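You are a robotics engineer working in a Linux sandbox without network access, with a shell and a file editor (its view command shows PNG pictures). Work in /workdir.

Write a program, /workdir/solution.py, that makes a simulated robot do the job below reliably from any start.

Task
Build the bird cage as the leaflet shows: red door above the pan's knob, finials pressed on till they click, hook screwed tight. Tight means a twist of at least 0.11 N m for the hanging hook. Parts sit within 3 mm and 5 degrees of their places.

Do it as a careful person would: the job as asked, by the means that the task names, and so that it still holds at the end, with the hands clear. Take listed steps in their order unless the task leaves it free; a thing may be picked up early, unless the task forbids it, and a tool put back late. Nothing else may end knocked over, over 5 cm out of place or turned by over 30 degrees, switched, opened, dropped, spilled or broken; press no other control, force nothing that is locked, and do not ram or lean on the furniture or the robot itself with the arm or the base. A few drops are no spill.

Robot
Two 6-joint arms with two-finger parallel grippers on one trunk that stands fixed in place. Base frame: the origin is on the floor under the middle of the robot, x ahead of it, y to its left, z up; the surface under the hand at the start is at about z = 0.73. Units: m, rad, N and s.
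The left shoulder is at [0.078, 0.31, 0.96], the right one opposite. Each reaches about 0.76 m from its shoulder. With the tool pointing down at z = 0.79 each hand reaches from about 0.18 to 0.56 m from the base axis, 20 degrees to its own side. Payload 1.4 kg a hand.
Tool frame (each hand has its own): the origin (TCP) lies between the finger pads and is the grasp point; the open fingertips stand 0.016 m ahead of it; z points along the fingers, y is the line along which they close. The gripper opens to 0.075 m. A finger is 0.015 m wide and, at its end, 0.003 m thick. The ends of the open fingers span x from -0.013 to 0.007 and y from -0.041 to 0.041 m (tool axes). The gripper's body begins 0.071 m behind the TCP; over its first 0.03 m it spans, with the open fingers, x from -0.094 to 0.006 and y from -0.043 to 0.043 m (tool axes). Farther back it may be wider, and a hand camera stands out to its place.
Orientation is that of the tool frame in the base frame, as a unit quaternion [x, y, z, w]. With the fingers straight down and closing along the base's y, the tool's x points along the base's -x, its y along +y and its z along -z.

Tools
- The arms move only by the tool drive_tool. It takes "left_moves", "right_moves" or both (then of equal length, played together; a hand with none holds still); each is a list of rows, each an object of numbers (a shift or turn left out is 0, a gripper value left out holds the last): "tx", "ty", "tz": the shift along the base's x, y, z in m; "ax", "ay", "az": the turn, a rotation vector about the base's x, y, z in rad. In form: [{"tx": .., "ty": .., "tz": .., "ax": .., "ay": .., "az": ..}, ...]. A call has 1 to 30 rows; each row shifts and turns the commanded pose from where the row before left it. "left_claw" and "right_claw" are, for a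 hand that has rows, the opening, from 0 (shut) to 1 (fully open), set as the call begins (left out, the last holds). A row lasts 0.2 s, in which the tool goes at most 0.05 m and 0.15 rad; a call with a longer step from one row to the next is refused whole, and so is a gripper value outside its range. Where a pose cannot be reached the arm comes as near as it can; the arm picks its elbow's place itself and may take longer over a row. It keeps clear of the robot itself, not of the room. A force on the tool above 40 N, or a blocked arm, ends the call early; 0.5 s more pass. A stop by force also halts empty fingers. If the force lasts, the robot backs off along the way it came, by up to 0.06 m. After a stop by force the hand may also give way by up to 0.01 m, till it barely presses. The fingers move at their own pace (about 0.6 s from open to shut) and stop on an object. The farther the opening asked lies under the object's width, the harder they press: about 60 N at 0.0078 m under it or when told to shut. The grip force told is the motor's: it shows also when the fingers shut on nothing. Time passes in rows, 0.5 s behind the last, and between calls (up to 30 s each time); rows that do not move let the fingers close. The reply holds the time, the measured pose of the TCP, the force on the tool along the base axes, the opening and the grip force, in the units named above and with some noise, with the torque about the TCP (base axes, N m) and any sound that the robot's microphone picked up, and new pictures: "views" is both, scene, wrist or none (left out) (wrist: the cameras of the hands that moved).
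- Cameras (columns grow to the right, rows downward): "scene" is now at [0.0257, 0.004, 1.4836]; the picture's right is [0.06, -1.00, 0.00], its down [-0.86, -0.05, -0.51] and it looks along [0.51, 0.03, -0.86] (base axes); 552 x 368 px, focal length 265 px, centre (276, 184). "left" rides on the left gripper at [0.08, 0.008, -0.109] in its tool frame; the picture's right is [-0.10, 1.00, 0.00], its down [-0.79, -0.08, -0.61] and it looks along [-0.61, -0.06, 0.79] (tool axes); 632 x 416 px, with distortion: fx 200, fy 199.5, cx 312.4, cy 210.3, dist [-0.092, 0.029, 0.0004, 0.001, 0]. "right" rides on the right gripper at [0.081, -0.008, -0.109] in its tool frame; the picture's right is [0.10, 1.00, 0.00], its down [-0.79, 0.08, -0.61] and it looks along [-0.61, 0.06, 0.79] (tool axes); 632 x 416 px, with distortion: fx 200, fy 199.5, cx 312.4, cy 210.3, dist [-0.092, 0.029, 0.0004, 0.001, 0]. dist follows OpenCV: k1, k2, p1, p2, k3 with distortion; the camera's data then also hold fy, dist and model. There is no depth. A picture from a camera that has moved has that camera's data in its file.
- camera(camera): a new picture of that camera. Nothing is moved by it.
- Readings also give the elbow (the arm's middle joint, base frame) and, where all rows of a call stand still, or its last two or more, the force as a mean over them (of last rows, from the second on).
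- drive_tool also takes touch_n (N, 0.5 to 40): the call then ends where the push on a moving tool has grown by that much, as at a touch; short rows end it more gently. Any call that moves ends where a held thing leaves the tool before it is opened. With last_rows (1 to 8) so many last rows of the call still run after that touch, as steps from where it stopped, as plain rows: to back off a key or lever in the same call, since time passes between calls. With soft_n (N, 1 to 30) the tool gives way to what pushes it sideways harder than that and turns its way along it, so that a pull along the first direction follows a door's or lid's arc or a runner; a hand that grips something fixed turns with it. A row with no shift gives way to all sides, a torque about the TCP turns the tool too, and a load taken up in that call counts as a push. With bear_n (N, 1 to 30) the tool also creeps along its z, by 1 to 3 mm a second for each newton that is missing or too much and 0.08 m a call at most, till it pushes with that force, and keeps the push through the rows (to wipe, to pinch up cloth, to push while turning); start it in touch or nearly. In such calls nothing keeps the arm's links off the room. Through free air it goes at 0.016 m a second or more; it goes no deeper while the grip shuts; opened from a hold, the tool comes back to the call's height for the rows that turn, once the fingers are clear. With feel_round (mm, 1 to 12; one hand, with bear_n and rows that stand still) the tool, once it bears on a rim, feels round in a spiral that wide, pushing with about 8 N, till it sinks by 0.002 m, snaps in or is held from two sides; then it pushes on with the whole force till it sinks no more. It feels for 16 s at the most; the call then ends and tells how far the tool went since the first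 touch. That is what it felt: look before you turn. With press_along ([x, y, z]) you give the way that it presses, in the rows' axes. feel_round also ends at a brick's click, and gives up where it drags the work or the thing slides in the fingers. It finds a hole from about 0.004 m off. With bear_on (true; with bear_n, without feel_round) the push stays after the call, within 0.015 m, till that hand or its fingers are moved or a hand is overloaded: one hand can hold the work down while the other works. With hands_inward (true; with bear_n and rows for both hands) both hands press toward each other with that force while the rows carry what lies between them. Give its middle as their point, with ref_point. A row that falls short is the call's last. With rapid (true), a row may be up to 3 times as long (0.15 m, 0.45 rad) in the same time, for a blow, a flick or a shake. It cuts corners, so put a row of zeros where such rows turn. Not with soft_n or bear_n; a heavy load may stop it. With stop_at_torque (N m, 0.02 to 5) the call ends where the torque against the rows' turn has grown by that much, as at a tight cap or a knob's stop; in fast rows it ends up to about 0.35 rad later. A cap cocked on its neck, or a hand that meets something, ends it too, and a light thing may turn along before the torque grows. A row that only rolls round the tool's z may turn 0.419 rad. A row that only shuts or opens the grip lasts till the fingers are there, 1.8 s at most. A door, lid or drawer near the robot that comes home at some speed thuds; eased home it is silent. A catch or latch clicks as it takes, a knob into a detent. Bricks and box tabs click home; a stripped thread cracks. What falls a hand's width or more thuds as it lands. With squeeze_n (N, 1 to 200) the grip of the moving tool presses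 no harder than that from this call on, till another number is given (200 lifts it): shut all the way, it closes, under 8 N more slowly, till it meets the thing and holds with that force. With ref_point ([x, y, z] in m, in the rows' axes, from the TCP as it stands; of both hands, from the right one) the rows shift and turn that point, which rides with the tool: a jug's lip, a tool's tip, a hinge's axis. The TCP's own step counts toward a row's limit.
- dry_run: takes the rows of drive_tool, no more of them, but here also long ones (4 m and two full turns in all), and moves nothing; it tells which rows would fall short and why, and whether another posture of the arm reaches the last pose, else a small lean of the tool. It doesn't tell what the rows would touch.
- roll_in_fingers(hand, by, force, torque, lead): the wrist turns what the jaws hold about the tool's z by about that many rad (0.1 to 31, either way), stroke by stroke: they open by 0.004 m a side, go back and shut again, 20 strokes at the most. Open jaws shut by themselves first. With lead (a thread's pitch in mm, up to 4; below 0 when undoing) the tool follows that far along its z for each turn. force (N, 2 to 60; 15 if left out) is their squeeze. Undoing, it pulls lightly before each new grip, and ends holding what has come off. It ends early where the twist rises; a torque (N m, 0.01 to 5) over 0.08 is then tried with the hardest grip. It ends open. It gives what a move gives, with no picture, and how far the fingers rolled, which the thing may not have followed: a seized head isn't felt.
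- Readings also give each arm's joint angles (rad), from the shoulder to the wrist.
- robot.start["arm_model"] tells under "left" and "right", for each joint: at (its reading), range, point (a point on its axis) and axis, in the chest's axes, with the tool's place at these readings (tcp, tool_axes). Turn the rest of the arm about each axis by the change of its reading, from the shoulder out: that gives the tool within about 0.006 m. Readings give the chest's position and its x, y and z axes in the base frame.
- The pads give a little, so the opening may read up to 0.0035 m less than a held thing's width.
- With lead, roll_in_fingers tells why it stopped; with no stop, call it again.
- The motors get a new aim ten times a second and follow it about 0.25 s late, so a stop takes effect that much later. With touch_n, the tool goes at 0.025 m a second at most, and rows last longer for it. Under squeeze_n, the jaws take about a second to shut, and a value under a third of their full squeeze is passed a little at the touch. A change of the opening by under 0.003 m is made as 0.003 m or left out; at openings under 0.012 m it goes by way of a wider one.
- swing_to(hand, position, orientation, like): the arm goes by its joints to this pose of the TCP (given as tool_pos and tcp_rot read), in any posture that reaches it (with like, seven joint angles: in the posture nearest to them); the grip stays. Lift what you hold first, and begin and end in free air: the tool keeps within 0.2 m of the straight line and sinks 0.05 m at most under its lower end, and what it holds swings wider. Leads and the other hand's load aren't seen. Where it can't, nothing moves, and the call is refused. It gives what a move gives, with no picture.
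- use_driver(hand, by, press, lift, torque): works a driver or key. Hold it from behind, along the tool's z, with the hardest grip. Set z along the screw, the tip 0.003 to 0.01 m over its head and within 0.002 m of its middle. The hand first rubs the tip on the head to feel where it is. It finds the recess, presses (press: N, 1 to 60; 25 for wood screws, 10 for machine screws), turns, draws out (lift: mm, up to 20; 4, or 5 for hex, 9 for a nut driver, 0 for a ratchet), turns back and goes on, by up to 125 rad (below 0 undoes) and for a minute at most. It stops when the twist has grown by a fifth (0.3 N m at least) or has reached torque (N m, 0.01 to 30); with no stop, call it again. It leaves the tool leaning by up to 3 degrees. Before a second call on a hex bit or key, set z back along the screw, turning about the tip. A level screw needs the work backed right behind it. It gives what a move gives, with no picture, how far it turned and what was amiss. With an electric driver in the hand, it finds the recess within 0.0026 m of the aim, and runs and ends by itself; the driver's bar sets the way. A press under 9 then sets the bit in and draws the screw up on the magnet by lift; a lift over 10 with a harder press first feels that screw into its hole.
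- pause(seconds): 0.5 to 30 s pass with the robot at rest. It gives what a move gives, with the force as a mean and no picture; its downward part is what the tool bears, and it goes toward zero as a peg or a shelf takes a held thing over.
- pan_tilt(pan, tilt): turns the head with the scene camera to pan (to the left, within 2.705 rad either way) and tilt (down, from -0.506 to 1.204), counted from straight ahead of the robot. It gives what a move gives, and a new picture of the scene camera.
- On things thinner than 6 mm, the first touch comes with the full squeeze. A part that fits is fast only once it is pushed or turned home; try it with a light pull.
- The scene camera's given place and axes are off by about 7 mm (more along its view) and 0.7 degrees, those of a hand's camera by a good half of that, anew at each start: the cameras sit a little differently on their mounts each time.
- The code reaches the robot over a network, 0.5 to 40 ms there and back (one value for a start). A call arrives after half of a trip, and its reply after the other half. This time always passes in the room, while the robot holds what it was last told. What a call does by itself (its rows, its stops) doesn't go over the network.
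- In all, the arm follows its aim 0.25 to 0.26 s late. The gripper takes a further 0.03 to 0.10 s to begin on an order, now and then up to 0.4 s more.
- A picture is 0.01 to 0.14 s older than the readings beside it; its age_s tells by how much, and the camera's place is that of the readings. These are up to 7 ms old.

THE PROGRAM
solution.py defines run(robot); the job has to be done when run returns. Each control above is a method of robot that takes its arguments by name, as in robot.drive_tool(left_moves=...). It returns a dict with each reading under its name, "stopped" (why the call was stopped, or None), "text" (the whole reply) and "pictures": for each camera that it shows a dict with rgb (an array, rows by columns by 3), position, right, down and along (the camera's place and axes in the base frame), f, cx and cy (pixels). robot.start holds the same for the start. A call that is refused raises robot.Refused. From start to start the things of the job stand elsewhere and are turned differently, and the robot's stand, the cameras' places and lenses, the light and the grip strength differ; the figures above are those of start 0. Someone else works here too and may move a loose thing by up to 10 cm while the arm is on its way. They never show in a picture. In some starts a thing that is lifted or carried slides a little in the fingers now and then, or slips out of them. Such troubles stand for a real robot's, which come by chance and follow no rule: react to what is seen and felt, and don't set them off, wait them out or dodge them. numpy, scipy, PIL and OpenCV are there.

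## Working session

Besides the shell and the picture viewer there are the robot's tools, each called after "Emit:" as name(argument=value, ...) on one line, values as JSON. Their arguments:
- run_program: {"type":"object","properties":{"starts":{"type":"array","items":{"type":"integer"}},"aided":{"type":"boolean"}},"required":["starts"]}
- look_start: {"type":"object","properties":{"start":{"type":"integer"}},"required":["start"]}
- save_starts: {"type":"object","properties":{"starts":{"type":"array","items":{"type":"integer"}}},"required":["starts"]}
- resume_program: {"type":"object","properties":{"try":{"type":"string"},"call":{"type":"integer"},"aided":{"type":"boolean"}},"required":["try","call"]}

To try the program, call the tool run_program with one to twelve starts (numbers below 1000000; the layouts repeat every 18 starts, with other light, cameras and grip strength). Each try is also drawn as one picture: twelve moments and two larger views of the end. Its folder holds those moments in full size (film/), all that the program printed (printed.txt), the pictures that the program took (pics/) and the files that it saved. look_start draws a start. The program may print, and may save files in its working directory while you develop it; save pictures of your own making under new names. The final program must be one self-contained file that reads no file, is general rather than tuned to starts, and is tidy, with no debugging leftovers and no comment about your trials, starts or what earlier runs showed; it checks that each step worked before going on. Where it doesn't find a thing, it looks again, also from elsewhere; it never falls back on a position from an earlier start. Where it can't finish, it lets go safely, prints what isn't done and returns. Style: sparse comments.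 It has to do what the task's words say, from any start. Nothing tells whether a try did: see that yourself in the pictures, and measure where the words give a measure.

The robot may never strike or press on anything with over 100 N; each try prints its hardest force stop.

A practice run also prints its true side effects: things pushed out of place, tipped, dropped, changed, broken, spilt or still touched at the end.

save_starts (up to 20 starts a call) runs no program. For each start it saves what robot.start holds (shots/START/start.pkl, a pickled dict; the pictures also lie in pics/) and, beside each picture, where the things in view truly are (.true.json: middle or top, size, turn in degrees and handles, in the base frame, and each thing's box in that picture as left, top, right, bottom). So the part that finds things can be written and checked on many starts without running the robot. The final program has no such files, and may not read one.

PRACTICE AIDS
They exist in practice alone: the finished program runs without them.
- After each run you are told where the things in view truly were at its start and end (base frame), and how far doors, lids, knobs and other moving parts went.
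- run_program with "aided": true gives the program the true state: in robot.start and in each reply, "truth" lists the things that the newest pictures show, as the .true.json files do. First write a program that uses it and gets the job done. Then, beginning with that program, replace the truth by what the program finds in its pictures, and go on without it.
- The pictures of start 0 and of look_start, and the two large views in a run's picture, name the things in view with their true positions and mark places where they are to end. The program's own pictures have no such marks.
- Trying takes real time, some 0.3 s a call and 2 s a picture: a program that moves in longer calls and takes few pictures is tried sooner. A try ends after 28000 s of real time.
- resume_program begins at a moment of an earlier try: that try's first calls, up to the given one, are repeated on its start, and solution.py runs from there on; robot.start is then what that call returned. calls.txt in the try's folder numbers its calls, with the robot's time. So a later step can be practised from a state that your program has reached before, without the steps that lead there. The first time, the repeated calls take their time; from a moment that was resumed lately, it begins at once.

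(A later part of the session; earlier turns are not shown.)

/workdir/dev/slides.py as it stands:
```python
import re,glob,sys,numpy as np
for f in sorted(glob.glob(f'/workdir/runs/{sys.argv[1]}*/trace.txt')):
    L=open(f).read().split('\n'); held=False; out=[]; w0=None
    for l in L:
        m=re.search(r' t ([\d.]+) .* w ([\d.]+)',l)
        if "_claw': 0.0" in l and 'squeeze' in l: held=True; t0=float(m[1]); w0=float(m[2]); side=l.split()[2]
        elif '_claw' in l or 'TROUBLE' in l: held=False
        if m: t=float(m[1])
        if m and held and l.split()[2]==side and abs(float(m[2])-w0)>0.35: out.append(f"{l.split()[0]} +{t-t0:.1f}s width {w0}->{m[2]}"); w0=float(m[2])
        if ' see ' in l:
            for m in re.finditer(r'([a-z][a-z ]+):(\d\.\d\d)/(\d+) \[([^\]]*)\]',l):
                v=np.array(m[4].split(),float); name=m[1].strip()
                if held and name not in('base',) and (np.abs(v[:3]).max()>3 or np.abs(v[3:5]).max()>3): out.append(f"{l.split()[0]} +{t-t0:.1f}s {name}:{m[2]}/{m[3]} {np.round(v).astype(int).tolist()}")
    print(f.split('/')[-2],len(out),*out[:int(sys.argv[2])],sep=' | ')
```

Emit:
run_program(starts=[84,85,86,87,88,89,90,91,92,93,94,95], aided=true)

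```text
start 84: the program ran to its end; ended at 1169 s after 742 calls; force stops 0; side effects: none; picture: runs/029_start84/film.png
truly, at the start (base frame, m): cage base middle [0.492, -0.02, 0.753], turned -90.0 degrees; sliding pan middle [0.304, 0.006, 0.739], turned 1.0 degrees; floor grate middle [0.291, -0.29, 0.739], turned -82.0 degrees; feed cup middle [0.248, -0.518, 0.745], turned 71.0 degrees; feed cup middle [0.303, -0.431, 0.745], turned 10.0 degrees; grooved post middle [0.279, 0.297, 0.832], turned -75.0 degrees; grooved post middle [0.293, 0.247, 0.832], turned -75.0 degrees; grooved post middle [0.306, 0.196, 0.832], turned -75.0 degrees; grooved post middle [0.32, 0.146, 0.832], turned -75.0 degrees; door panel middle [0.511, 0.428, 0.807], turned -10.0 degrees; plain long panel middle [0.502, 0.377, 0.807], turned -10.0 degrees; short panel middle [0.494, 0.332, 0.807], turned -10.0 degrees; short panel middle [0.485, 0.28, 0.807], turned -10.0 degrees; perch middle [0.499, 0.167, 0.751], turned -78.0 degrees; perch middle [0.508, 0.128, 0.751], turned -78.0 degrees; cage roof middle [0.476, -0.252, 0.759], turned -83.0 degrees
truly, at the end (base frame, m): cage base middle [0.381, -0.025, 0.753], turned -91.0 degrees; sliding pan middle [0.357, -0.025, 0.747], turned -91.0 degrees; floor grate middle [0.381, -0.026, 0.776], turned 89.0 degrees; feed cup middle [0.38, -0.066, 0.79], turned 116.0 degrees; feed cup middle [0.381, 0.014, 0.79], turned 174.0 degrees; grooved post middle [0.313, 0.067, 0.84], turned -91.0 degrees; grooved post middle [0.309, -0.113, 0.84], turned -91.0 degrees; grooved post middle [0.453, 0.064, 0.841], turned 179.0 degrees; grooved post middle [0.449, -0.117, 0.84], turned 180.0 degrees; door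 panel middle [0.311, -0.023, 0.845], turned -92.0 degrees; plain long panel middle [0.451, -0.027, 0.845], turned -92.0 degrees; short panel middle [0.379, -0.109, 0.845], turned -2.0 degrees; short panel middle [0.383, 0.059, 0.845], turned 179.0 degrees; perch middle [0.353, -0.023, 0.867], turned 178.0 degrees; perch middle [0.409, -0.023, 0.867], turned 178.0 degrees; cage roof middle [0.381, -0.025, 0.946], turned -92.0 degrees

start 85: the program ran to its end; ended at 1253 s after 737 calls; force stops 0; side effects: none; picture: runs/029_start85/film.png
truly, at the start (base frame, m): cage base middle [0.492, 0.13, 0.753], turned -90.0 degrees; sliding pan middle [0.31, 0.131, 0.739], turned 6.0 degrees; floor grate middle [0.306, -0.056, 0.739], turned -87.0 degrees; feed cup middle [0.275, -0.268, 0.745], turned -80.0 degrees; feed cup middle [0.509, -0.374, 0.745], turned -58.0 degrees; grooved post middle [0.311, 0.57, 0.832], turned -93.0 degrees; grooved post middle [0.308, 0.518, 0.832], turned -93.0 degrees; grooved post middle [0.305, 0.466, 0.832], turned -93.0 degrees; grooved post middle [0.302, 0.414, 0.832], turned -93.0 degrees; door panel middle [0.527, 0.545, 0.807], turned -22.0 degrees; plain long panel middle [0.507, 0.497, 0.807], turned -22.0 degrees; short panel middle [0.49, 0.454, 0.807], turned -22.0 degrees; short panel middle [0.47, 0.406, 0.807], turned -22.0 degrees; perch middle [0.473, 0.315, 0.751], turned -90.0 degrees; perch middle [0.473, 0.275, 0.751], turned -90.0 degrees; cage roof middle [0.482, -0.118, 0.759], turned -89.0 degrees
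truly, at the end (base frame, m): cage base middle [0.379, 0.103, 0.753], turned -77.0 degrees; sliding pan middle [0.354, 0.098, 0.747], turned -77.0 degrees; floor grate middle [0.378, 0.102, 0.776], turned 103.0 degrees; grooved post middle [0.291, 0.175, 0.84], turned 102.0 degrees; grooved post middle [0.33, 0.0, 0.84], turned 103.0 degrees; grooved post middle [0.467, 0.03, 0.84], turned 102.0 degrees; door panel middle [0.31, 0.088, 0.845], turned -78.0 degrees; plain long panel middle [0.447, 0.118, 0.845], turned -78.0 degrees; short panel middle [0.397, 0.021, 0.845], turned 12.0 degrees; cage roof middle [0.379, 0.103, 0.945], turned -78.0 degrees; finial middle [0.291, 0.175, 0.94], turned 43.0 degrees; finial middle [0.33, 0.0, 0.94], turned 57.0 degrees; finial middle [0.427, 0.206, 0.94], turned -33.0 degrees; finial middle [0.467, 0.03, 0.94], turned 11.0 degrees; hanging hook middle [0.379, 0.103, 0.994], turned 55.0 degrees

start 86: the program ran to its end; ended at 1232 s after 764 calls; force stops 0; side effects: none; picture: runs/029_start86/film.png
truly, at the start (base frame, m): cage base middle [0.492, 0.03, 0.753], turned -90.0 degrees; sliding pan middle [0.31, 0.041, 0.739], turned 4.0 degrees; floor grate middle [0.281, -0.173, 0.739], turned -91.0 degrees; feed cup middle [0.408, -0.478, 0.745], turned -3.0 degrees; feed cup middle [0.264, -0.331, 0.745], turned -135.0 degrees; grooved post middle [0.273, 0.407, 0.832], turned -76.0 degrees; grooved post middle [0.285, 0.356, 0.832], turned -76.0 degrees; grooved post middle [0.298, 0.306, 0.832], turned -76.0 degrees; grooved post middle [0.31, 0.255, 0.832], turned -76.0 degrees; door panel middle [0.55, 0.455, 0.807], turned 1.0 degrees; plain long panel middle [0.55, 0.403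, 0.807], turned 1.0 degrees; short panel middle [0.551, 0.357, 0.807], turned 1.0 degrees; short panel middle [0.552, 0.305, 0.807], turned 1.0 degrees; perch middle [0.525, 0.211, 0.751], turned -84.0 degrees; perch middle [0.529, 0.171, 0.751], turned -84.0 degrees; cage roof middle [0.472, -0.203, 0.759], turned -82.0 degrees
truly, at the end (base frame, m): cage base middle [0.398, 0.002, 0.753], turned -44.0 degrees; sliding pan middle [0.382, -0.017, 0.747], turned -44.0 degrees; floor grate middle [0.399, 0.002, 0.776], turned -44.0 degrees; feed cup middle [0.428, -0.027, 0.79], turned 161.0 degrees; feed cup middle [0.37, 0.029, 0.79], turned 89.0 degrees; grooved post middle [0.285, 0.015, 0.84], turned 135.0 degrees; grooved post middle [0.413, -0.111, 0.84], turned 136.0 degrees; grooved post middle [0.383, 0.115, 0.84], turned -135.0 degrees; grooved post middle [0.511, -0.011, 0.84], turned -134.0 degrees; door panel middle [0.348, -0.048, 0.845], turned -45.0 degrees; plain long panel middle [0.447, 0.052, 0.845], turned -45.0 degrees; short panel middle [0.457, -0.058, 0.845], turned 45.0 degrees; short panel middle [0.338, 0.061, 0.845], turned -135.0 degrees; perch middle [0.38, -0.02, 0.867], turned -135.0 degrees; perch middle [0.419, 0.02, 0.867], turned -135.0 degrees; cage roof middle [0.397, 0.002, 0.945], turned -45.0 degrees

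start 87: the program ran to its end; ended at 1576 s after 946 calls; force stops 0; side effects: none; picture: runs/029_start87/film.png
truly, at the start (base frame, m): cage base middle [0.542, -0.07, 0.753], turned -90.0 degrees; sliding pan middle [0.364, -0.082, 0.739], turned 3.0 degrees; floor grate middle [0.352, -0.279, 0.739], turned -101.0 degrees; feed cup middle [0.304, -0.46, 0.745], turned -17.0 degrees; feed cup middle [0.38, -0.412, 0.745], turned 47.0 degrees; grooved post middle [0.363, 0.284, 0.832], turned -92.0 degrees; grooved post middle [0.361, 0.232, 0.832], turned -92.0 degrees; grooved post middle [0.359, 0.18, 0.832], turned -92.0 degrees; grooved post middle [0.358, 0.128, 0.832], turned -92.0 degrees; door panel middle [0.503, 0.387, 0.807], turned 16.0 degrees; plain long panel middle [0.517, 0.337, 0.807], turned 16.0 degrees; short panel middle [0.53, 0.293, 0.807], turned 16.0 degrees; short panel middle [0.544, 0.243, 0.807], turned 16.0 degrees; perch middle [0.628, 0.128, 0.751], turned -80.0 degrees; perch middle [0.635, 0.088, 0.751], turned -80.0 degrees; cage roof middle [0.538, -0.329, 0.759], turned -95.0 degrees
truly, at the end (base frame, m): cage base middle [0.383, -0.024, 0.753], turned -92.0 degrees; sliding pan middle [0.359, -0.025, 0.747], turned -92.0 degrees; floor grate middle [0.383, -0.025, 0.776], turned -92.0 degrees; feed cup middle [0.381, -0.065, 0.79], turned 42.0 degrees; feed cup middle [0.385, 0.015, 0.79], turned 151.0 degrees; grooved post middle [0.317, 0.068, 0.84], turned 178.0 degrees; grooved post middle [0.31, -0.112, 0.84], turned 178.0 degrees; grooved post middle [0.45, -0.116, 0.84], turned 178.0 degrees; door panel middle [0.313, -0.021, 0.845], turned -92.0 degrees; short panel middle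 [0.38, -0.108, 0.845], turned -2.0 degrees; short panel middle [0.387, 0.06, 0.845], turned 178.0 degrees; cage roof middle [0.383, -0.024, 0.945], turned -92.0 degrees; finial middle [0.31, -0.112, 0.94], turned -49.0 degrees; finial middle [0.456, 0.064, 0.94], turned 55.0 degrees; finial middle [0.317, 0.068, 0.94], turned 99.0 degrees; finial middle [0.45, -0.116, 0.94], turned -63.0 degrees

start 88: the program ran to its end; ended at 1388 s after 857 calls; force stops 0; side effects: none; picture: runs/029_start88/film.png
truly, at the start (base frame, m): cage base middle [0.492, -0.02, 0.753], turned -90.0 degrees; sliding pan middle [0.305, -0.035, 0.739], turned 1.0 degrees; floor grate middle [0.285, -0.236, 0.739], turned -65.0 degrees; feed cup middle [0.301, -0.373, 0.745], turned 87.0 degrees; feed cup middle [0.235, -0.413, 0.745], turned -158.0 degrees; grooved post middle [0.315, 0.274, 0.832], turned -85.0 degrees; grooved post middle [0.32, 0.222, 0.832], turned -85.0 degrees; grooved post middle [0.324, 0.17, 0.832], turned -85.0 degrees; grooved post middle [0.328, 0.118, 0.832], turned -85.0 degrees; door panel middle [0.573, 0.42, 0.807], turned -30.0 degrees; plain long panel middle [0.548, 0.375, 0.807], turned -30.0 degrees; short panel middle [0.525, 0.335, 0.807], turned -30.0 degrees; short panel middle [0.499, 0.289, 0.807], turned -30.0 degrees; perch middle [0.468, 0.169, 0.751], turned -78.0 degrees; perch middle [0.477, 0.13, 0.751], turned -78.0 degrees; cage roof middle [0.48, -0.265, 0.759], turned -90.0 degrees
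truly, at the end (base frame, m): cage base middle [0.385, -0.02, 0.753], turned -85.0 degrees; sliding pan middle [0.361, -0.024, 0.747], turned -85.0 degrees; floor grate middle [0.384, -0.021, 0.776], turned 95.0 degrees; grooved post middle [0.307, 0.064, 0.84], turned -85.0 degrees; grooved post middle [0.323, -0.116, 0.84], turned -85.0 degrees; grooved post middle [0.446, 0.077, 0.841], turned -175.0 degrees; grooved post middle [0.463, -0.103, 0.84], turned -175.0 degrees; door panel middle [0.315, -0.026, 0.845], turned -85.0 degrees; short panel middle [0.392, -0.104, 0.845], turned 5.0 degrees; short panel middle [0.378, 0.064, 0.845], turned -175.0 degrees; cage roof middle [0.385, -0.02, 0.946], turned -85.0 degrees; finial middle [0.463, -0.103, 0.94], turned -74.0 degrees; finial middle [0.446, 0.077, 0.94], turned 20.0 degrees; finial middle [0.323, -0.116, 0.94], turned -119.0 degrees; finial middle [0.307, 0.064, 0.94], turned 84.0 degrees; hanging hook middle [0.385, -0.019, 0.994], turned 52.0 degrees

start 89: the program ran to its end; ended at 1297 s after 807 calls; force stops 0; side effects: none; picture: runs/029_start89/film.png
truly, at the start (base frame, m): cage base middle [0.592, 0.08, 0.753], turned -90.0 degrees; sliding pan middle [0.41, 0.067, 0.739], turned 0.0 degrees; floor grate middle [0.387, -0.153, 0.739], turned -90.0 degrees; feed cup middle [0.482, -0.423, 0.745], turned -163.0 degrees; feed cup middle [0.388, -0.279, 0.745], turned 73.0 degrees; grooved post middle [0.396, 0.389, 0.832], turned -89.0 degrees; grooved post middle [0.397, 0.337, 0.832], turned -89.0 degrees; grooved post middle [0.398, 0.285, 0.832], turned -89.0 degrees; grooved post middle [0.399, 0.233, 0.832], turned -89.0 degrees; door panel middle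 [0.614, 0.521, 0.807], turned -34.0 degrees; plain long panel middle [0.585, 0.477, 0.807], turned -34.0 degrees; short panel middle [0.559, 0.439, 0.807], turned -34.0 degrees; short panel middle [0.531, 0.396, 0.807], turned -34.0 degrees; perch middle [0.602, 0.26, 0.751], turned -88.0 degrees; perch middle [0.604, 0.22, 0.751], turned -88.0 degrees; cage roof middle [0.579, -0.163, 0.759], turned -90.0 degrees
truly, at the end (base frame, m): cage base middle [0.448, 0.048, 0.753], turned -76.0 degrees; sliding pan middle [0.423, 0.044, 0.747], turned -76.0 degrees; floor grate middle [0.449, 0.048, 0.776], turned -76.0 degrees; feed cup middle [0.458, 0.009, 0.79], turned -28.0 degrees; feed cup middle [0.439, 0.086, 0.79], turned -168.0 degrees; grooved post middle [0.358, 0.12, 0.84], turned 104.0 degrees; grooved post middle [0.401, -0.056, 0.84], turned -166.0 degrees; grooved post middle [0.537, -0.023, 0.84], turned -167.0 degrees; door panel middle [0.379, 0.032, 0.845], turned -77.0 degrees; plain long panel middle [0.516, 0.065, 0.845], turned -77.0 degrees; short panel middle [0.467, -0.034, 0.845], turned 13.0 degrees; short panel middle [0.428, 0.131, 0.845], turned -167.0 degrees; perch middle [0.421, 0.041, 0.867], turned -167.0 degrees; perch middle [0.475, 0.056, 0.867], turned -167.0 degrees; cage roof middle [0.448, 0.049, 0.945], turned -77.0 degrees; finial middle [0.358, 0.12, 0.94], turned 14.0 degrees

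start 90: the program ran to its end; ended at 1202 s after 743 calls; force stops 0; side effects: none; picture: runs/029_start90/film.png
truly, at the start (base frame, m): cage base middle [0.592, 0.08, 0.753], turned -90.0 degrees; sliding pan middle [0.409, 0.091, 0.739], turned 1.0 degrees; floor grate middle [0.368, -0.203, 0.739], turned 93.0 degrees; feed cup middle [0.374, -0.381, 0.745], turned 128.0 degrees; feed cup middle [0.521, -0.424, 0.745], turned 93.0 degrees; grooved post middle [0.401, 0.41, 0.832], turned -84.0 degrees; grooved post middle [0.406, 0.358, 0.832], turned -84.0 degrees; grooved post middle [0.411, 0.307, 0.832], turned -84.0 degrees; grooved post middle [0.417, 0.255, 0.832], turned -84.0 degrees; door panel middle [0.584, 0.517, 0.807], turned 16.0 degrees; plain long panel middle [0.599, 0.467, 0.807], turned 16.0 degrees; short panel middle [0.612, 0.423, 0.807], turned 16.0 degrees; short panel middle [0.626, 0.373, 0.807], turned 16.0 degrees; perch middle [0.564, 0.288, 0.751], turned -81.0 degrees; perch middle [0.57, 0.248, 0.751], turned -81.0 degrees; cage roof middle [0.554, -0.162, 0.759], turned -84.0 degrees
truly, at the end (base frame, m): cage base middle [0.412, 0.049, 0.753], turned -81.0 degrees; sliding pan middle [0.388, 0.045, 0.747], turned -81.0 degrees; floor grate middle [0.411, 0.048, 0.776], turned -81.0 degrees; feed cup middle [0.405, 0.087, 0.79], turned 166.0 degrees; feed cup middle [0.418, 0.009, 0.79], turned -156.0 degrees; grooved post middle [0.328, 0.126, 0.84], turned 99.0 degrees; grooved post middle [0.357, -0.051, 0.84], turned -171.0 degrees; grooved post middle [0.496, -0.029, 0.841], turned -170.0 degrees; door panel middle [0.343, 0.038, 0.845], turned -81.0 degrees; plain long panel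 middle [0.481, 0.06, 0.845], turned -81.0 degrees; short panel middle [0.425, -0.034, 0.845], turned 9.0 degrees; short panel middle [0.399, 0.132, 0.845], turned -171.0 degrees; perch middle [0.384, 0.044, 0.867], turned -172.0 degrees; perch middle [0.44, 0.052, 0.867], turned -171.0 degrees; cage roof middle [0.412, 0.049, 0.946], turned -81.0 degrees; finial middle [0.496, -0.029, 0.94], turned -81.0 degrees

start 91: the program ran to its end; ended at 869 s after 514 calls; force stops 0; side effects: none; picture: runs/029_start91/film.png
truly, at the start (base frame, m): cage base middle [0.492, 0.08, 0.753], turned -90.0 degrees; sliding pan middle [0.31, 0.075, 0.739], turned 4.0 degrees; floor grate middle [0.284, -0.114, 0.739], turned -95.0 degrees; feed cup middle [0.34, -0.237, 0.745], turned 9.0 degrees; feed cup middle [0.261, -0.246, 0.745], turned -140.0 degrees; grooved post middle [0.273, 0.413, 0.832], turned -85.0 degrees; grooved post middle [0.277, 0.361, 0.832], turned -85.0 degrees; grooved post middle [0.282, 0.309, 0.832], turned -85.0 degrees; grooved post middle [0.287, 0.257, 0.832], turned -85.0 degrees; door panel middle [0.449, 0.514, 0.807], turned 29.0 degrees; plain long panel middle [0.474, 0.468, 0.807], turned 29.0 degrees; short panel middle [0.496, 0.428, 0.807], turned 29.0 degrees; short panel middle [0.521, 0.382, 0.807], turned 29.0 degrees; perch middle [0.428, 0.266, 0.751], turned -80.0 degrees; perch middle [0.435, 0.226, 0.751], turned -80.0 degrees; cage roof middle [0.494, -0.159, 0.759], turned -86.0 degrees
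truly, at the end (base frame, m): cage base middle [0.321, 0.027, 0.753], turned -53.0 degrees; sliding pan middle [0.302, 0.012, 0.747], turned -53.0 degrees; floor grate middle [0.321, 0.027, 0.776], turned 127.0 degrees; feed cup middle [0.297, 0.058, 0.79], turned -16.0 degrees; feed cup middle [0.345, -0.005, 0.79], turned 120.0 degrees; grooved post middle [0.211, 0.055, 0.84], turned 127.0 degrees; grooved post middle [0.321, -0.087, 0.84], turned 127.0 degrees; grooved post middle [0.322, 0.141, 0.84], turned 38.0 degrees; grooved post middle [0.431, -0.002, 0.84], turned -143.0 degrees; door panel middle [0.449, 0.514, 0.807], turned 29.0 degrees; plain long panel middle [0.474, 0.468, 0.807], turned 29.0 degrees; short panel middle [0.496, 0.428, 0.807], turned 29.0 degrees; short panel middle [0.269, 0.093, 0.845], turned -142.0 degrees; perch middle [0.428, 0.266, 0.751], turned -80.0 degrees; perch middle [0.435, 0.226, 0.751], turned -80.0 degrees; cage roof middle [0.494, -0.159, 0.759], turned -86.0 degrees
^^^^^^^^^^^^^^^
  File "/workdir/dev/core.py", line 2040, in make_handy
    raise Trouble(f'no grip takes the {thing.kind.name} to its place')
core.Trouble: no grip takes the short panel to its place

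start 92: the program ran to its end; ended at 2483 s after 1305 calls; force stops 1, the hardest at 40 N; side effects: none; picture: runs/029_start92/film.png
truly, at the start (base frame, m): cage base middle [0.596, 0.061, 0.753], turned 178.0 degrees; sliding pan middle [0.371, 0.069, 0.739], turned -1.0 degrees; floor grate middle [0.374, -0.135, 0.739], turned -97.0 degrees; feed cup middle [0.306, -0.292, 0.745], turned 28.0 degrees; feed cup middle [0.507, -0.474, 0.745], turned -28.0 degrees; grooved post middle [0.367, 0.469, 0.832], turned -102.0 degrees; grooved post middle [0.357, 0.418, 0.832], turned -102.0 degrees; grooved post middle [0.346, 0.368, 0.832], turned -102.0 degrees; grooved post middle [0.335, 0.317, 0.832], turned -102.0 degrees; door panel middle [0.553, 0.481, 0.807], turned -15.0 degrees; plain long panel middle [0.539, 0.431, 0.807], turned -15.0 degrees; short panel middle [0.527, 0.387, 0.807], turned -15.0 degrees; short panel middle [0.514, 0.336, 0.807], turned -15.0 degrees; perch middle [0.552, 0.234, 0.751], turned -103.0 degrees; perch middle [0.543, 0.195, 0.751], turned -103.0 degrees; cage roof middle [0.549, -0.209, 0.759], turned -92.0 degrees
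truly, at the end (base frame, m): cage base middle [0.387, 0.009, 0.753], turned -81.0 degrees; sliding pan middle [0.363, 0.004, 0.747], turned -81.0 degrees; floor grate middle [0.387, 0.008, 0.776], turned -81.0 degrees; feed cup middle [0.381, 0.047, 0.79], turned -172.0 degrees; feed cup middle [0.394, -0.033, 0.79], turned 99.0 degrees; grooved post middle [0.304, 0.088, 0.84], turned 99.0 degrees; grooved post middle [0.331, -0.091, 0.841], turned 98.0 degrees; grooved post middle [0.443, 0.108, 0.84], turned 99.0 degrees; grooved post middle [0.469, -0.07, 0.84], turned -170.0 degrees; door panel middle [0.318, -0.001, 0.845], turned -81.0 degrees; plain long panel middle [0.456, 0.019, 0.845], turned -81.0 degrees; short panel middle [0.398, -0.075, 0.845], turned 9.0 degrees; short panel middle [0.373, 0.092, 0.845], turned -171.0 degrees; perch middle [0.359, 0.002, 0.867], turned -172.0 degrees; perch middle [0.413, 0.01, 0.867], turned -171.0 degrees; cage roof middle [0.386, 0.009, 0.946], turned -81.0 degrees
* (thing.kind is FINIAL))
  File "/workdir/dev/core.py", line 1920, in fetch
    raise Trouble(f'the {thing.kind.name} does not come to lie handy')
core.Trouble: the finial does not come to lie handy

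start 93: the program ran to its end; ended at 1281 s after 802 calls; force stops 0; side effects: none; picture: runs/029_start93/film.png
truly, at the start (base frame, m): cage base middle [0.492, 0.08, 0.753], turned -90.0 degrees; sliding pan middle [0.311, 0.083, 0.739], turned 1.0 degrees; floor grate middle [0.272, -0.113, 0.739], turned 87.0 degrees; feed cup middle [0.332, -0.255, 0.745], turned -8.0 degrees; feed cup middle [0.305, -0.41, 0.745], turned 2.0 degrees; grooved post middle [0.319, 0.533, 0.832], turned -101.0 degrees; grooved post middle [0.309, 0.482, 0.832], turned -101.0 degrees; grooved post middle [0.3, 0.431, 0.832], turned -101.0 degrees; grooved post middle [0.29, 0.38, 0.832], turned -101.0 degrees; door panel middle [0.48, 0.533, 0.807], turned 13.0 degrees; plain long panel middle [0.492, 0.483, 0.807], turned 13.0 degrees; short panel middle [0.502, 0.438, 0.807], turned 13.0 degrees; short panel middle [0.514, 0.387, 0.807], turned 13.0 degrees; perch middle [0.58, 0.284, 0.751], turned -112.0 degrees; perch middle [0.565, 0.247, 0.751], turned -112.0 degrees; cage roof middle [0.487, -0.171, 0.759], turned -88.0 degrees
truly, at the end (base frame, m): cage base middle [0.368, 0.046, 0.753], turned -75.0 degrees; sliding pan middle [0.344, 0.041, 0.747], turned -75.0 degrees; floor grate middle [0.367, 0.045, 0.776], turned -75.0 degrees; grooved post middle [0.277, 0.115, 0.841], turned 105.0 degrees; grooved post middle [0.324, -0.059, 0.84], turned 106.0 degrees; grooved post middle [0.459, -0.023, 0.841], turned 105.0 degrees; door panel middle [0.3, 0.029, 0.845], turned -75.0 degrees; plain long panel middle [0.435, 0.064, 0.845], turned -75.0 degrees; short panel middle [0.389, -0.035, 0.845], turned 15.0 degrees; short panel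 middle [0.346, 0.128, 0.845], turned -165.0 degrees; cage roof middle [0.368, 0.046, 0.946], turned -75.0 degrees; finial middle [0.459, -0.023, 0.94], turned 31.0 degrees; finial middle [0.412, 0.151, 0.94], turned 0.0 degrees; finial middle [0.324, -0.059, 0.94], turned -44.0 degrees; finial middle [0.277, 0.116, 0.94], turned -75.0 degrees; hanging hook middle [0.368, 0.046, 0.994], turned 30.0 degrees

start 94: the program ran to its end; ended at 1559 s after 886 calls; force stops 0; side effects: none; picture: runs/029_start94/film.png
truly, at the start (base frame, m): cage base middle [0.544, 0.032, 0.753], turned -90.0 degrees; sliding pan middle [0.356, 0.019, 0.739], turned -1.0 degrees; floor grate middle [0.343, -0.203, 0.739], turned 78.0 degrees; feed cup middle [0.492, -0.453, 0.745], turned 63.0 degrees; feed cup middle [0.326, -0.435, 0.745], turned -89.0 degrees; grooved post middle [0.32, 0.407, 0.832], turned -98.0 degrees; grooved post middle [0.313, 0.356, 0.832], turned -98.0 degrees; grooved post middle [0.306, 0.304, 0.832], turned -98.0 degrees; grooved post middle [0.3, 0.253, 0.832], turned -98.0 degrees; door panel middle [0.574, 0.471, 0.807], turned -1.0 degrees; plain long panel middle [0.573, 0.419, 0.807], turned -1.0 degrees; short panel middle [0.572, 0.373, 0.807], turned -1.0 degrees; short panel middle [0.571, 0.321, 0.807], turned -1.0 degrees; perch middle [0.588, 0.231, 0.751], turned -113.0 degrees; perch middle [0.572, 0.194, 0.751], turned -113.0 degrees; cage roof middle [0.546, -0.223, 0.759], turned -81.0 degrees
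truly, at the end (base frame, m): cage base middle [0.387, 0.031, 0.753], turned -74.0 degrees; sliding pan middle [0.364, 0.024, 0.747], turned -74.0 degrees; floor grate middle [0.387, 0.031, 0.776], turned 105.0 degrees; grooved post middle [0.296, 0.099, 0.841], turned 106.0 degrees; grooved post middle [0.344, -0.074, 0.84], turned 106.0 degrees; grooved post middle [0.479, -0.037, 0.841], turned -164.0 degrees; door panel middle [0.32, 0.013, 0.845], turned -75.0 degrees; plain long panel middle [0.455, 0.05, 0.845], turned -75.0 degrees; short panel middle [0.41, -0.05, 0.845], turned 15.0 degrees; perch middle [0.415, 0.038, 0.867], turned -164.0 degrees; cage roof middle [0.388, 0.031, 0.946], turned -75.0 degrees; finial middle [0.479, -0.038, 0.94], turned -90.0 degrees; finial middle [0.431, 0.137, 0.94], turned -31.0 degrees; finial middle [0.296, 0.099, 0.94], turned 31.0 degrees; finial middle [0.344, -0.074, 0.94], turned -59.0 degrees; hanging hook middle [0.388, 0.031, 0.994], turned -45.0 degrees

start 95: the program ran to its end; ended at 1207 s after 735 calls; force stops 0; side effects: none; picture: runs/029_start95/film.png
truly, at the start (base frame, m): cage base middle [0.492, 0.08, 0.753], turned -90.0 degrees; sliding pan middle [0.307, 0.058, 0.739], turned 1.0 degrees; floor grate middle [0.326, -0.203, 0.739], turned -92.0 degrees; feed cup middle [0.426, -0.415, 0.745], turned 30.0 degrees; feed cup middle [0.266, -0.328, 0.745], turned 176.0 degrees; grooved post middle [0.311, 0.489, 0.832], turned -104.0 degrees; grooved post middle [0.298, 0.438, 0.832], turned -104.0 degrees; grooved post middle [0.286, 0.388, 0.832], turned -104.0 degrees; grooved post middle [0.273, 0.337, 0.832], turned -105.0 degrees; door panel middle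 [0.527, 0.496, 0.807], turned -5.0 degrees; plain long panel middle [0.522, 0.444, 0.807], turned -5.0 degrees; short panel middle [0.518, 0.399, 0.807], turned -5.0 degrees; short panel middle [0.513, 0.347, 0.807], turned -5.0 degrees; perch middle [0.55, 0.267, 0.751], turned -103.0 degrees; perch middle [0.541, 0.228, 0.751], turned -103.0 degrees; cage roof middle [0.513, -0.174, 0.759], turned -93.0 degrees
truly, at the end (base frame, m): cage base middle [0.39, 0.048, 0.753], turned -83.0 degrees; sliding pan middle [0.366, 0.043, 0.747], turned -83.0 degrees; floor grate middle [0.389, 0.047, 0.776], turned -83.0 degrees; grooved post middle [0.309, 0.129, 0.84], turned 97.0 degrees; grooved post middle [0.331, -0.05, 0.84], turned 97.0 degrees; grooved post middle [0.47, -0.033, 0.84], turned 97.0 degrees; door panel middle [0.32, 0.04, 0.845], turned -83.0 degrees; plain long panel middle [0.459, 0.057, 0.845], turned -83.0 degrees; short panel middle [0.4, -0.035, 0.845], turned 6.0 degrees; perch middle [0.417, 0.051, 0.867], turned -173.0 degrees; cage roof middle [0.39, 0.048, 0.945], turned -83.0 degrees; finial middle [0.47, -0.033, 0.94], turned 22.0 degrees; finial middle [0.448, 0.146, 0.94], turned -7.0 degrees; finial middle [0.331, -0.05, 0.94], turned -52.0 degrees; finial middle [0.309, 0.129, 0.94], turned 82.0 degrees; hanging hook middle [0.39, 0.049, 0.994], turned 53.0 degrees
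```

```bash
cd /workdir && grep "TROUBLE\|RESULT" runs/029_*/trace.txt | cut -c1-170; grep -c "step 24 done" runs/029_*/trace.txt; python3 dev/slides.py "029" 9 | cut -c1-200; cat dev/t.sh
```

```text
runs/029_start87/trace.txt:[86] TROUBLE the base is stuck
runs/029_start87/trace.txt:[534] TROUBLE the finial slipped out
runs/029_start87/trace.txt:[539] TROUBLE no grip takes the finial to its place
runs/029_start87/trace.txt:[635] TROUBLE missed the finial
runs/029_start87/trace.txt:[651] TROUBLE missed the finial
runs/029_start87/trace.txt:[664] TROUBLE missed the finial
runs/029_start87/trace.txt:[680] TROUBLE missed the finial
runs/029_start87/trace.txt:[696] TROUBLE missed the finial
runs/029_start87/trace.txt:[709] TROUBLE missed the finial
runs/029_start88/trace.txt:[501] TROUBLE the finial slipped out
runs/029_start88/trace.txt:[593] TROUBLE the finial slipped out
runs/029_start91/trace.txt:[263] TROUBLE the right arm came too near the robot
runs/029_start91/trace.txt:[291] TROUBLE the post cannot be set down
runs/029_start91/trace.txt:[319] TROUBLE the post cannot be set down
runs/029_start91/trace.txt:[347] TROUBLE the post cannot be set down
runs/029_start91/trace.txt:[357] TROUBLE the grip on the post does not take it to its place
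runs/029_start91/trace.txt:[506] TROUBLE no grip takes the short panel to its place
runs/029_start91/trace.txt:[509] TROUBLE no grip takes the short panel to its place
runs/029_start91/trace.txt:[510] TROUBLE no grip takes the short panel to its place
runs/029_start91/trace.txt:[511] TROUBLE no grip takes the short panel to its place
runs/029_start91/trace.txt:[512] TROUBLE no grip takes the short panel to its place
runs/029_start91/trace.txt:[513] TROUBLE no grip takes the short panel to its place
runs/029_start91/trace.txt:[514] TROUBLE no grip takes the short panel to its place
runs/029_start92/trace.txt:[542] TROUBLE the finial slipped out
runs/029_start92/trace.txt:[547] TROUBLE no grip takes the finial to its place
runs/029_start92/trace.txt:[661] TROUBLE missed the finial
runs/029_start92/trace.txt:[782] TROUBLE the finial does not come to lie handy
runs/029_start92/trace.txt:[906] TROUBLE the finial does not come to lie handy
runs/029_start92/trace.txt:[1000] TROUBLE the finial does not come to lie handy
runs/029_start92/trace.txt:[1106] TROUBLE the finial does not come to lie handy
runs/029_start92/trace.txt:[1198] TROUBLE the finial does not come to lie handy
runs/029_start92/trace.txt:[1305] TROUBLE the finial does not come to lie handy
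runs/029_start94/trace.txt:[616] TROUBLE the hook slipped out
runs/029_start94/trace.txt:[621] TROUBLE no grip takes the hook to its place
runs/029_start94/trace.txt:[660] TROUBLE the hook has come off its stud
runs/029_start94/trace.txt:[700] TROUBLE the hook slipped out
runs/029_start84/trace.txt:1
runs/029_start85/trace.txt:1
runs/029_start86/trace.txt:1
runs/029_start87/trace.txt:1
runs/029_start88/trace.txt:1
runs/029_start89/trace.txt:1
runs/029_start90/trace.txt:1
runs/029_start91/trace.txt:0
runs/029_start92/trace.txt:0
runs/029_start93/trace.txt:1
runs/029_start94/trace.txt:1
runs/029_start95/trace.txt:1
029_start84 | 2 | [474] +8.0s roof:0.91/421 [1, 3, -9, 2, -1, -5] | [684] +6.3s width 25.2->24.8
029_start85 | 0
029_start86 | 0
029_start87 | 1 | [532] +4.0s width 15.9->0.0
029_start88 | 2 | [499] +5.2s width 16.3->0.0 | [591] +3.3s width 16.5->0.0
029_start89 | 1 | [800] +9.0s width 24.3->24.7
029_start90 | 3 | [159] +6.5s cup:0.71/72 [1, -2, -3, 5, 4, 0] | [329] +7.9s short panel:0.63/219 [4, 0, -2, 0, -2, 0] | [406] +7.2s plain panel:0.92/119 [6, 0, -5, 0, -3, 0]
029_start91 | 1 | [177] +6.8s post:0.81/163 [2, 0, -15, 0, -1, 0]
029_start92 | 6 | [171] +19.0s width 34.3->33.9 | [235] +9.3s width 21.5->21.1 | [237] +10.2s post:0.67/119 [4, 0, 0, 0, -2, 0] | [262] +11.7s width 21.5->21.1 | [283] +1.9s width 21.5->21.1 | [540] +
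029_start93 | 2 | [173] +2.0s cup:0.73/69 [0, -4, -4, 8, 0, 0] | [178] +11.2s cup:0.42/71 [0, 0, -1, 4, 0, 0]
029_start94 | 7 | [198] +2.2s width 21.5->21.1 | [199] +2.2s post:0.72/142 [-5, -1, -24, 0, 2, 0] | [203] +8.8s post:0.88/155 [5, 0, 0, 0, -2, 0] | [283] +19.7s width 21.5->21.1 | [614] +1.7s width 24
029_start95 | 0
awk -v a=$2 -v b=$3 '{n=substr($1,2)+0} n>=a&&n<=b' runs/$1/trace.txt | cut -c1-${4:-200}
```

```bash
cd /workdir && grep -n "checkpoint" runs/029_start91/trace.txt | cut -c1-100 | tail -22
```

```text
297:[203] == checkpoint hover real 483
394:[263] == checkpoint trouble real 634
424:[291] == checkpoint trouble real 716
454:[319] == checkpoint trouble real 798
484:[347] == checkpoint trouble real 885
500:[357] == checkpoint trouble real 917
516:[369] == checkpoint hover real 938
538:[382] == checkpoint step 9 done real 964
553:[393] == checkpoint hover real 983
588:[414] == checkpoint step 10 done real 1027
605:[425] == checkpoint hover real 1048
640:[446] == checkpoint step 11 done real 1098
673:[472] == checkpoint hover real 1154
722:[505] == checkpoint step 12 done real 1238
727:[506] == checkpoint trouble real 1246
732:[509] == checkpoint trouble real 1257
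735:[510] == checkpoint trouble real 1265
738:[511] == checkpoint trouble real 1274
741:[512] == checkpoint trouble real 1284
744:[513] == checkpoint trouble real 1292
747:[514] == checkpoint trouble real 1299
750:    job.k=k; job.attempt(step); job.k=k+1; checkpoint(job,f'step {k} done')
```

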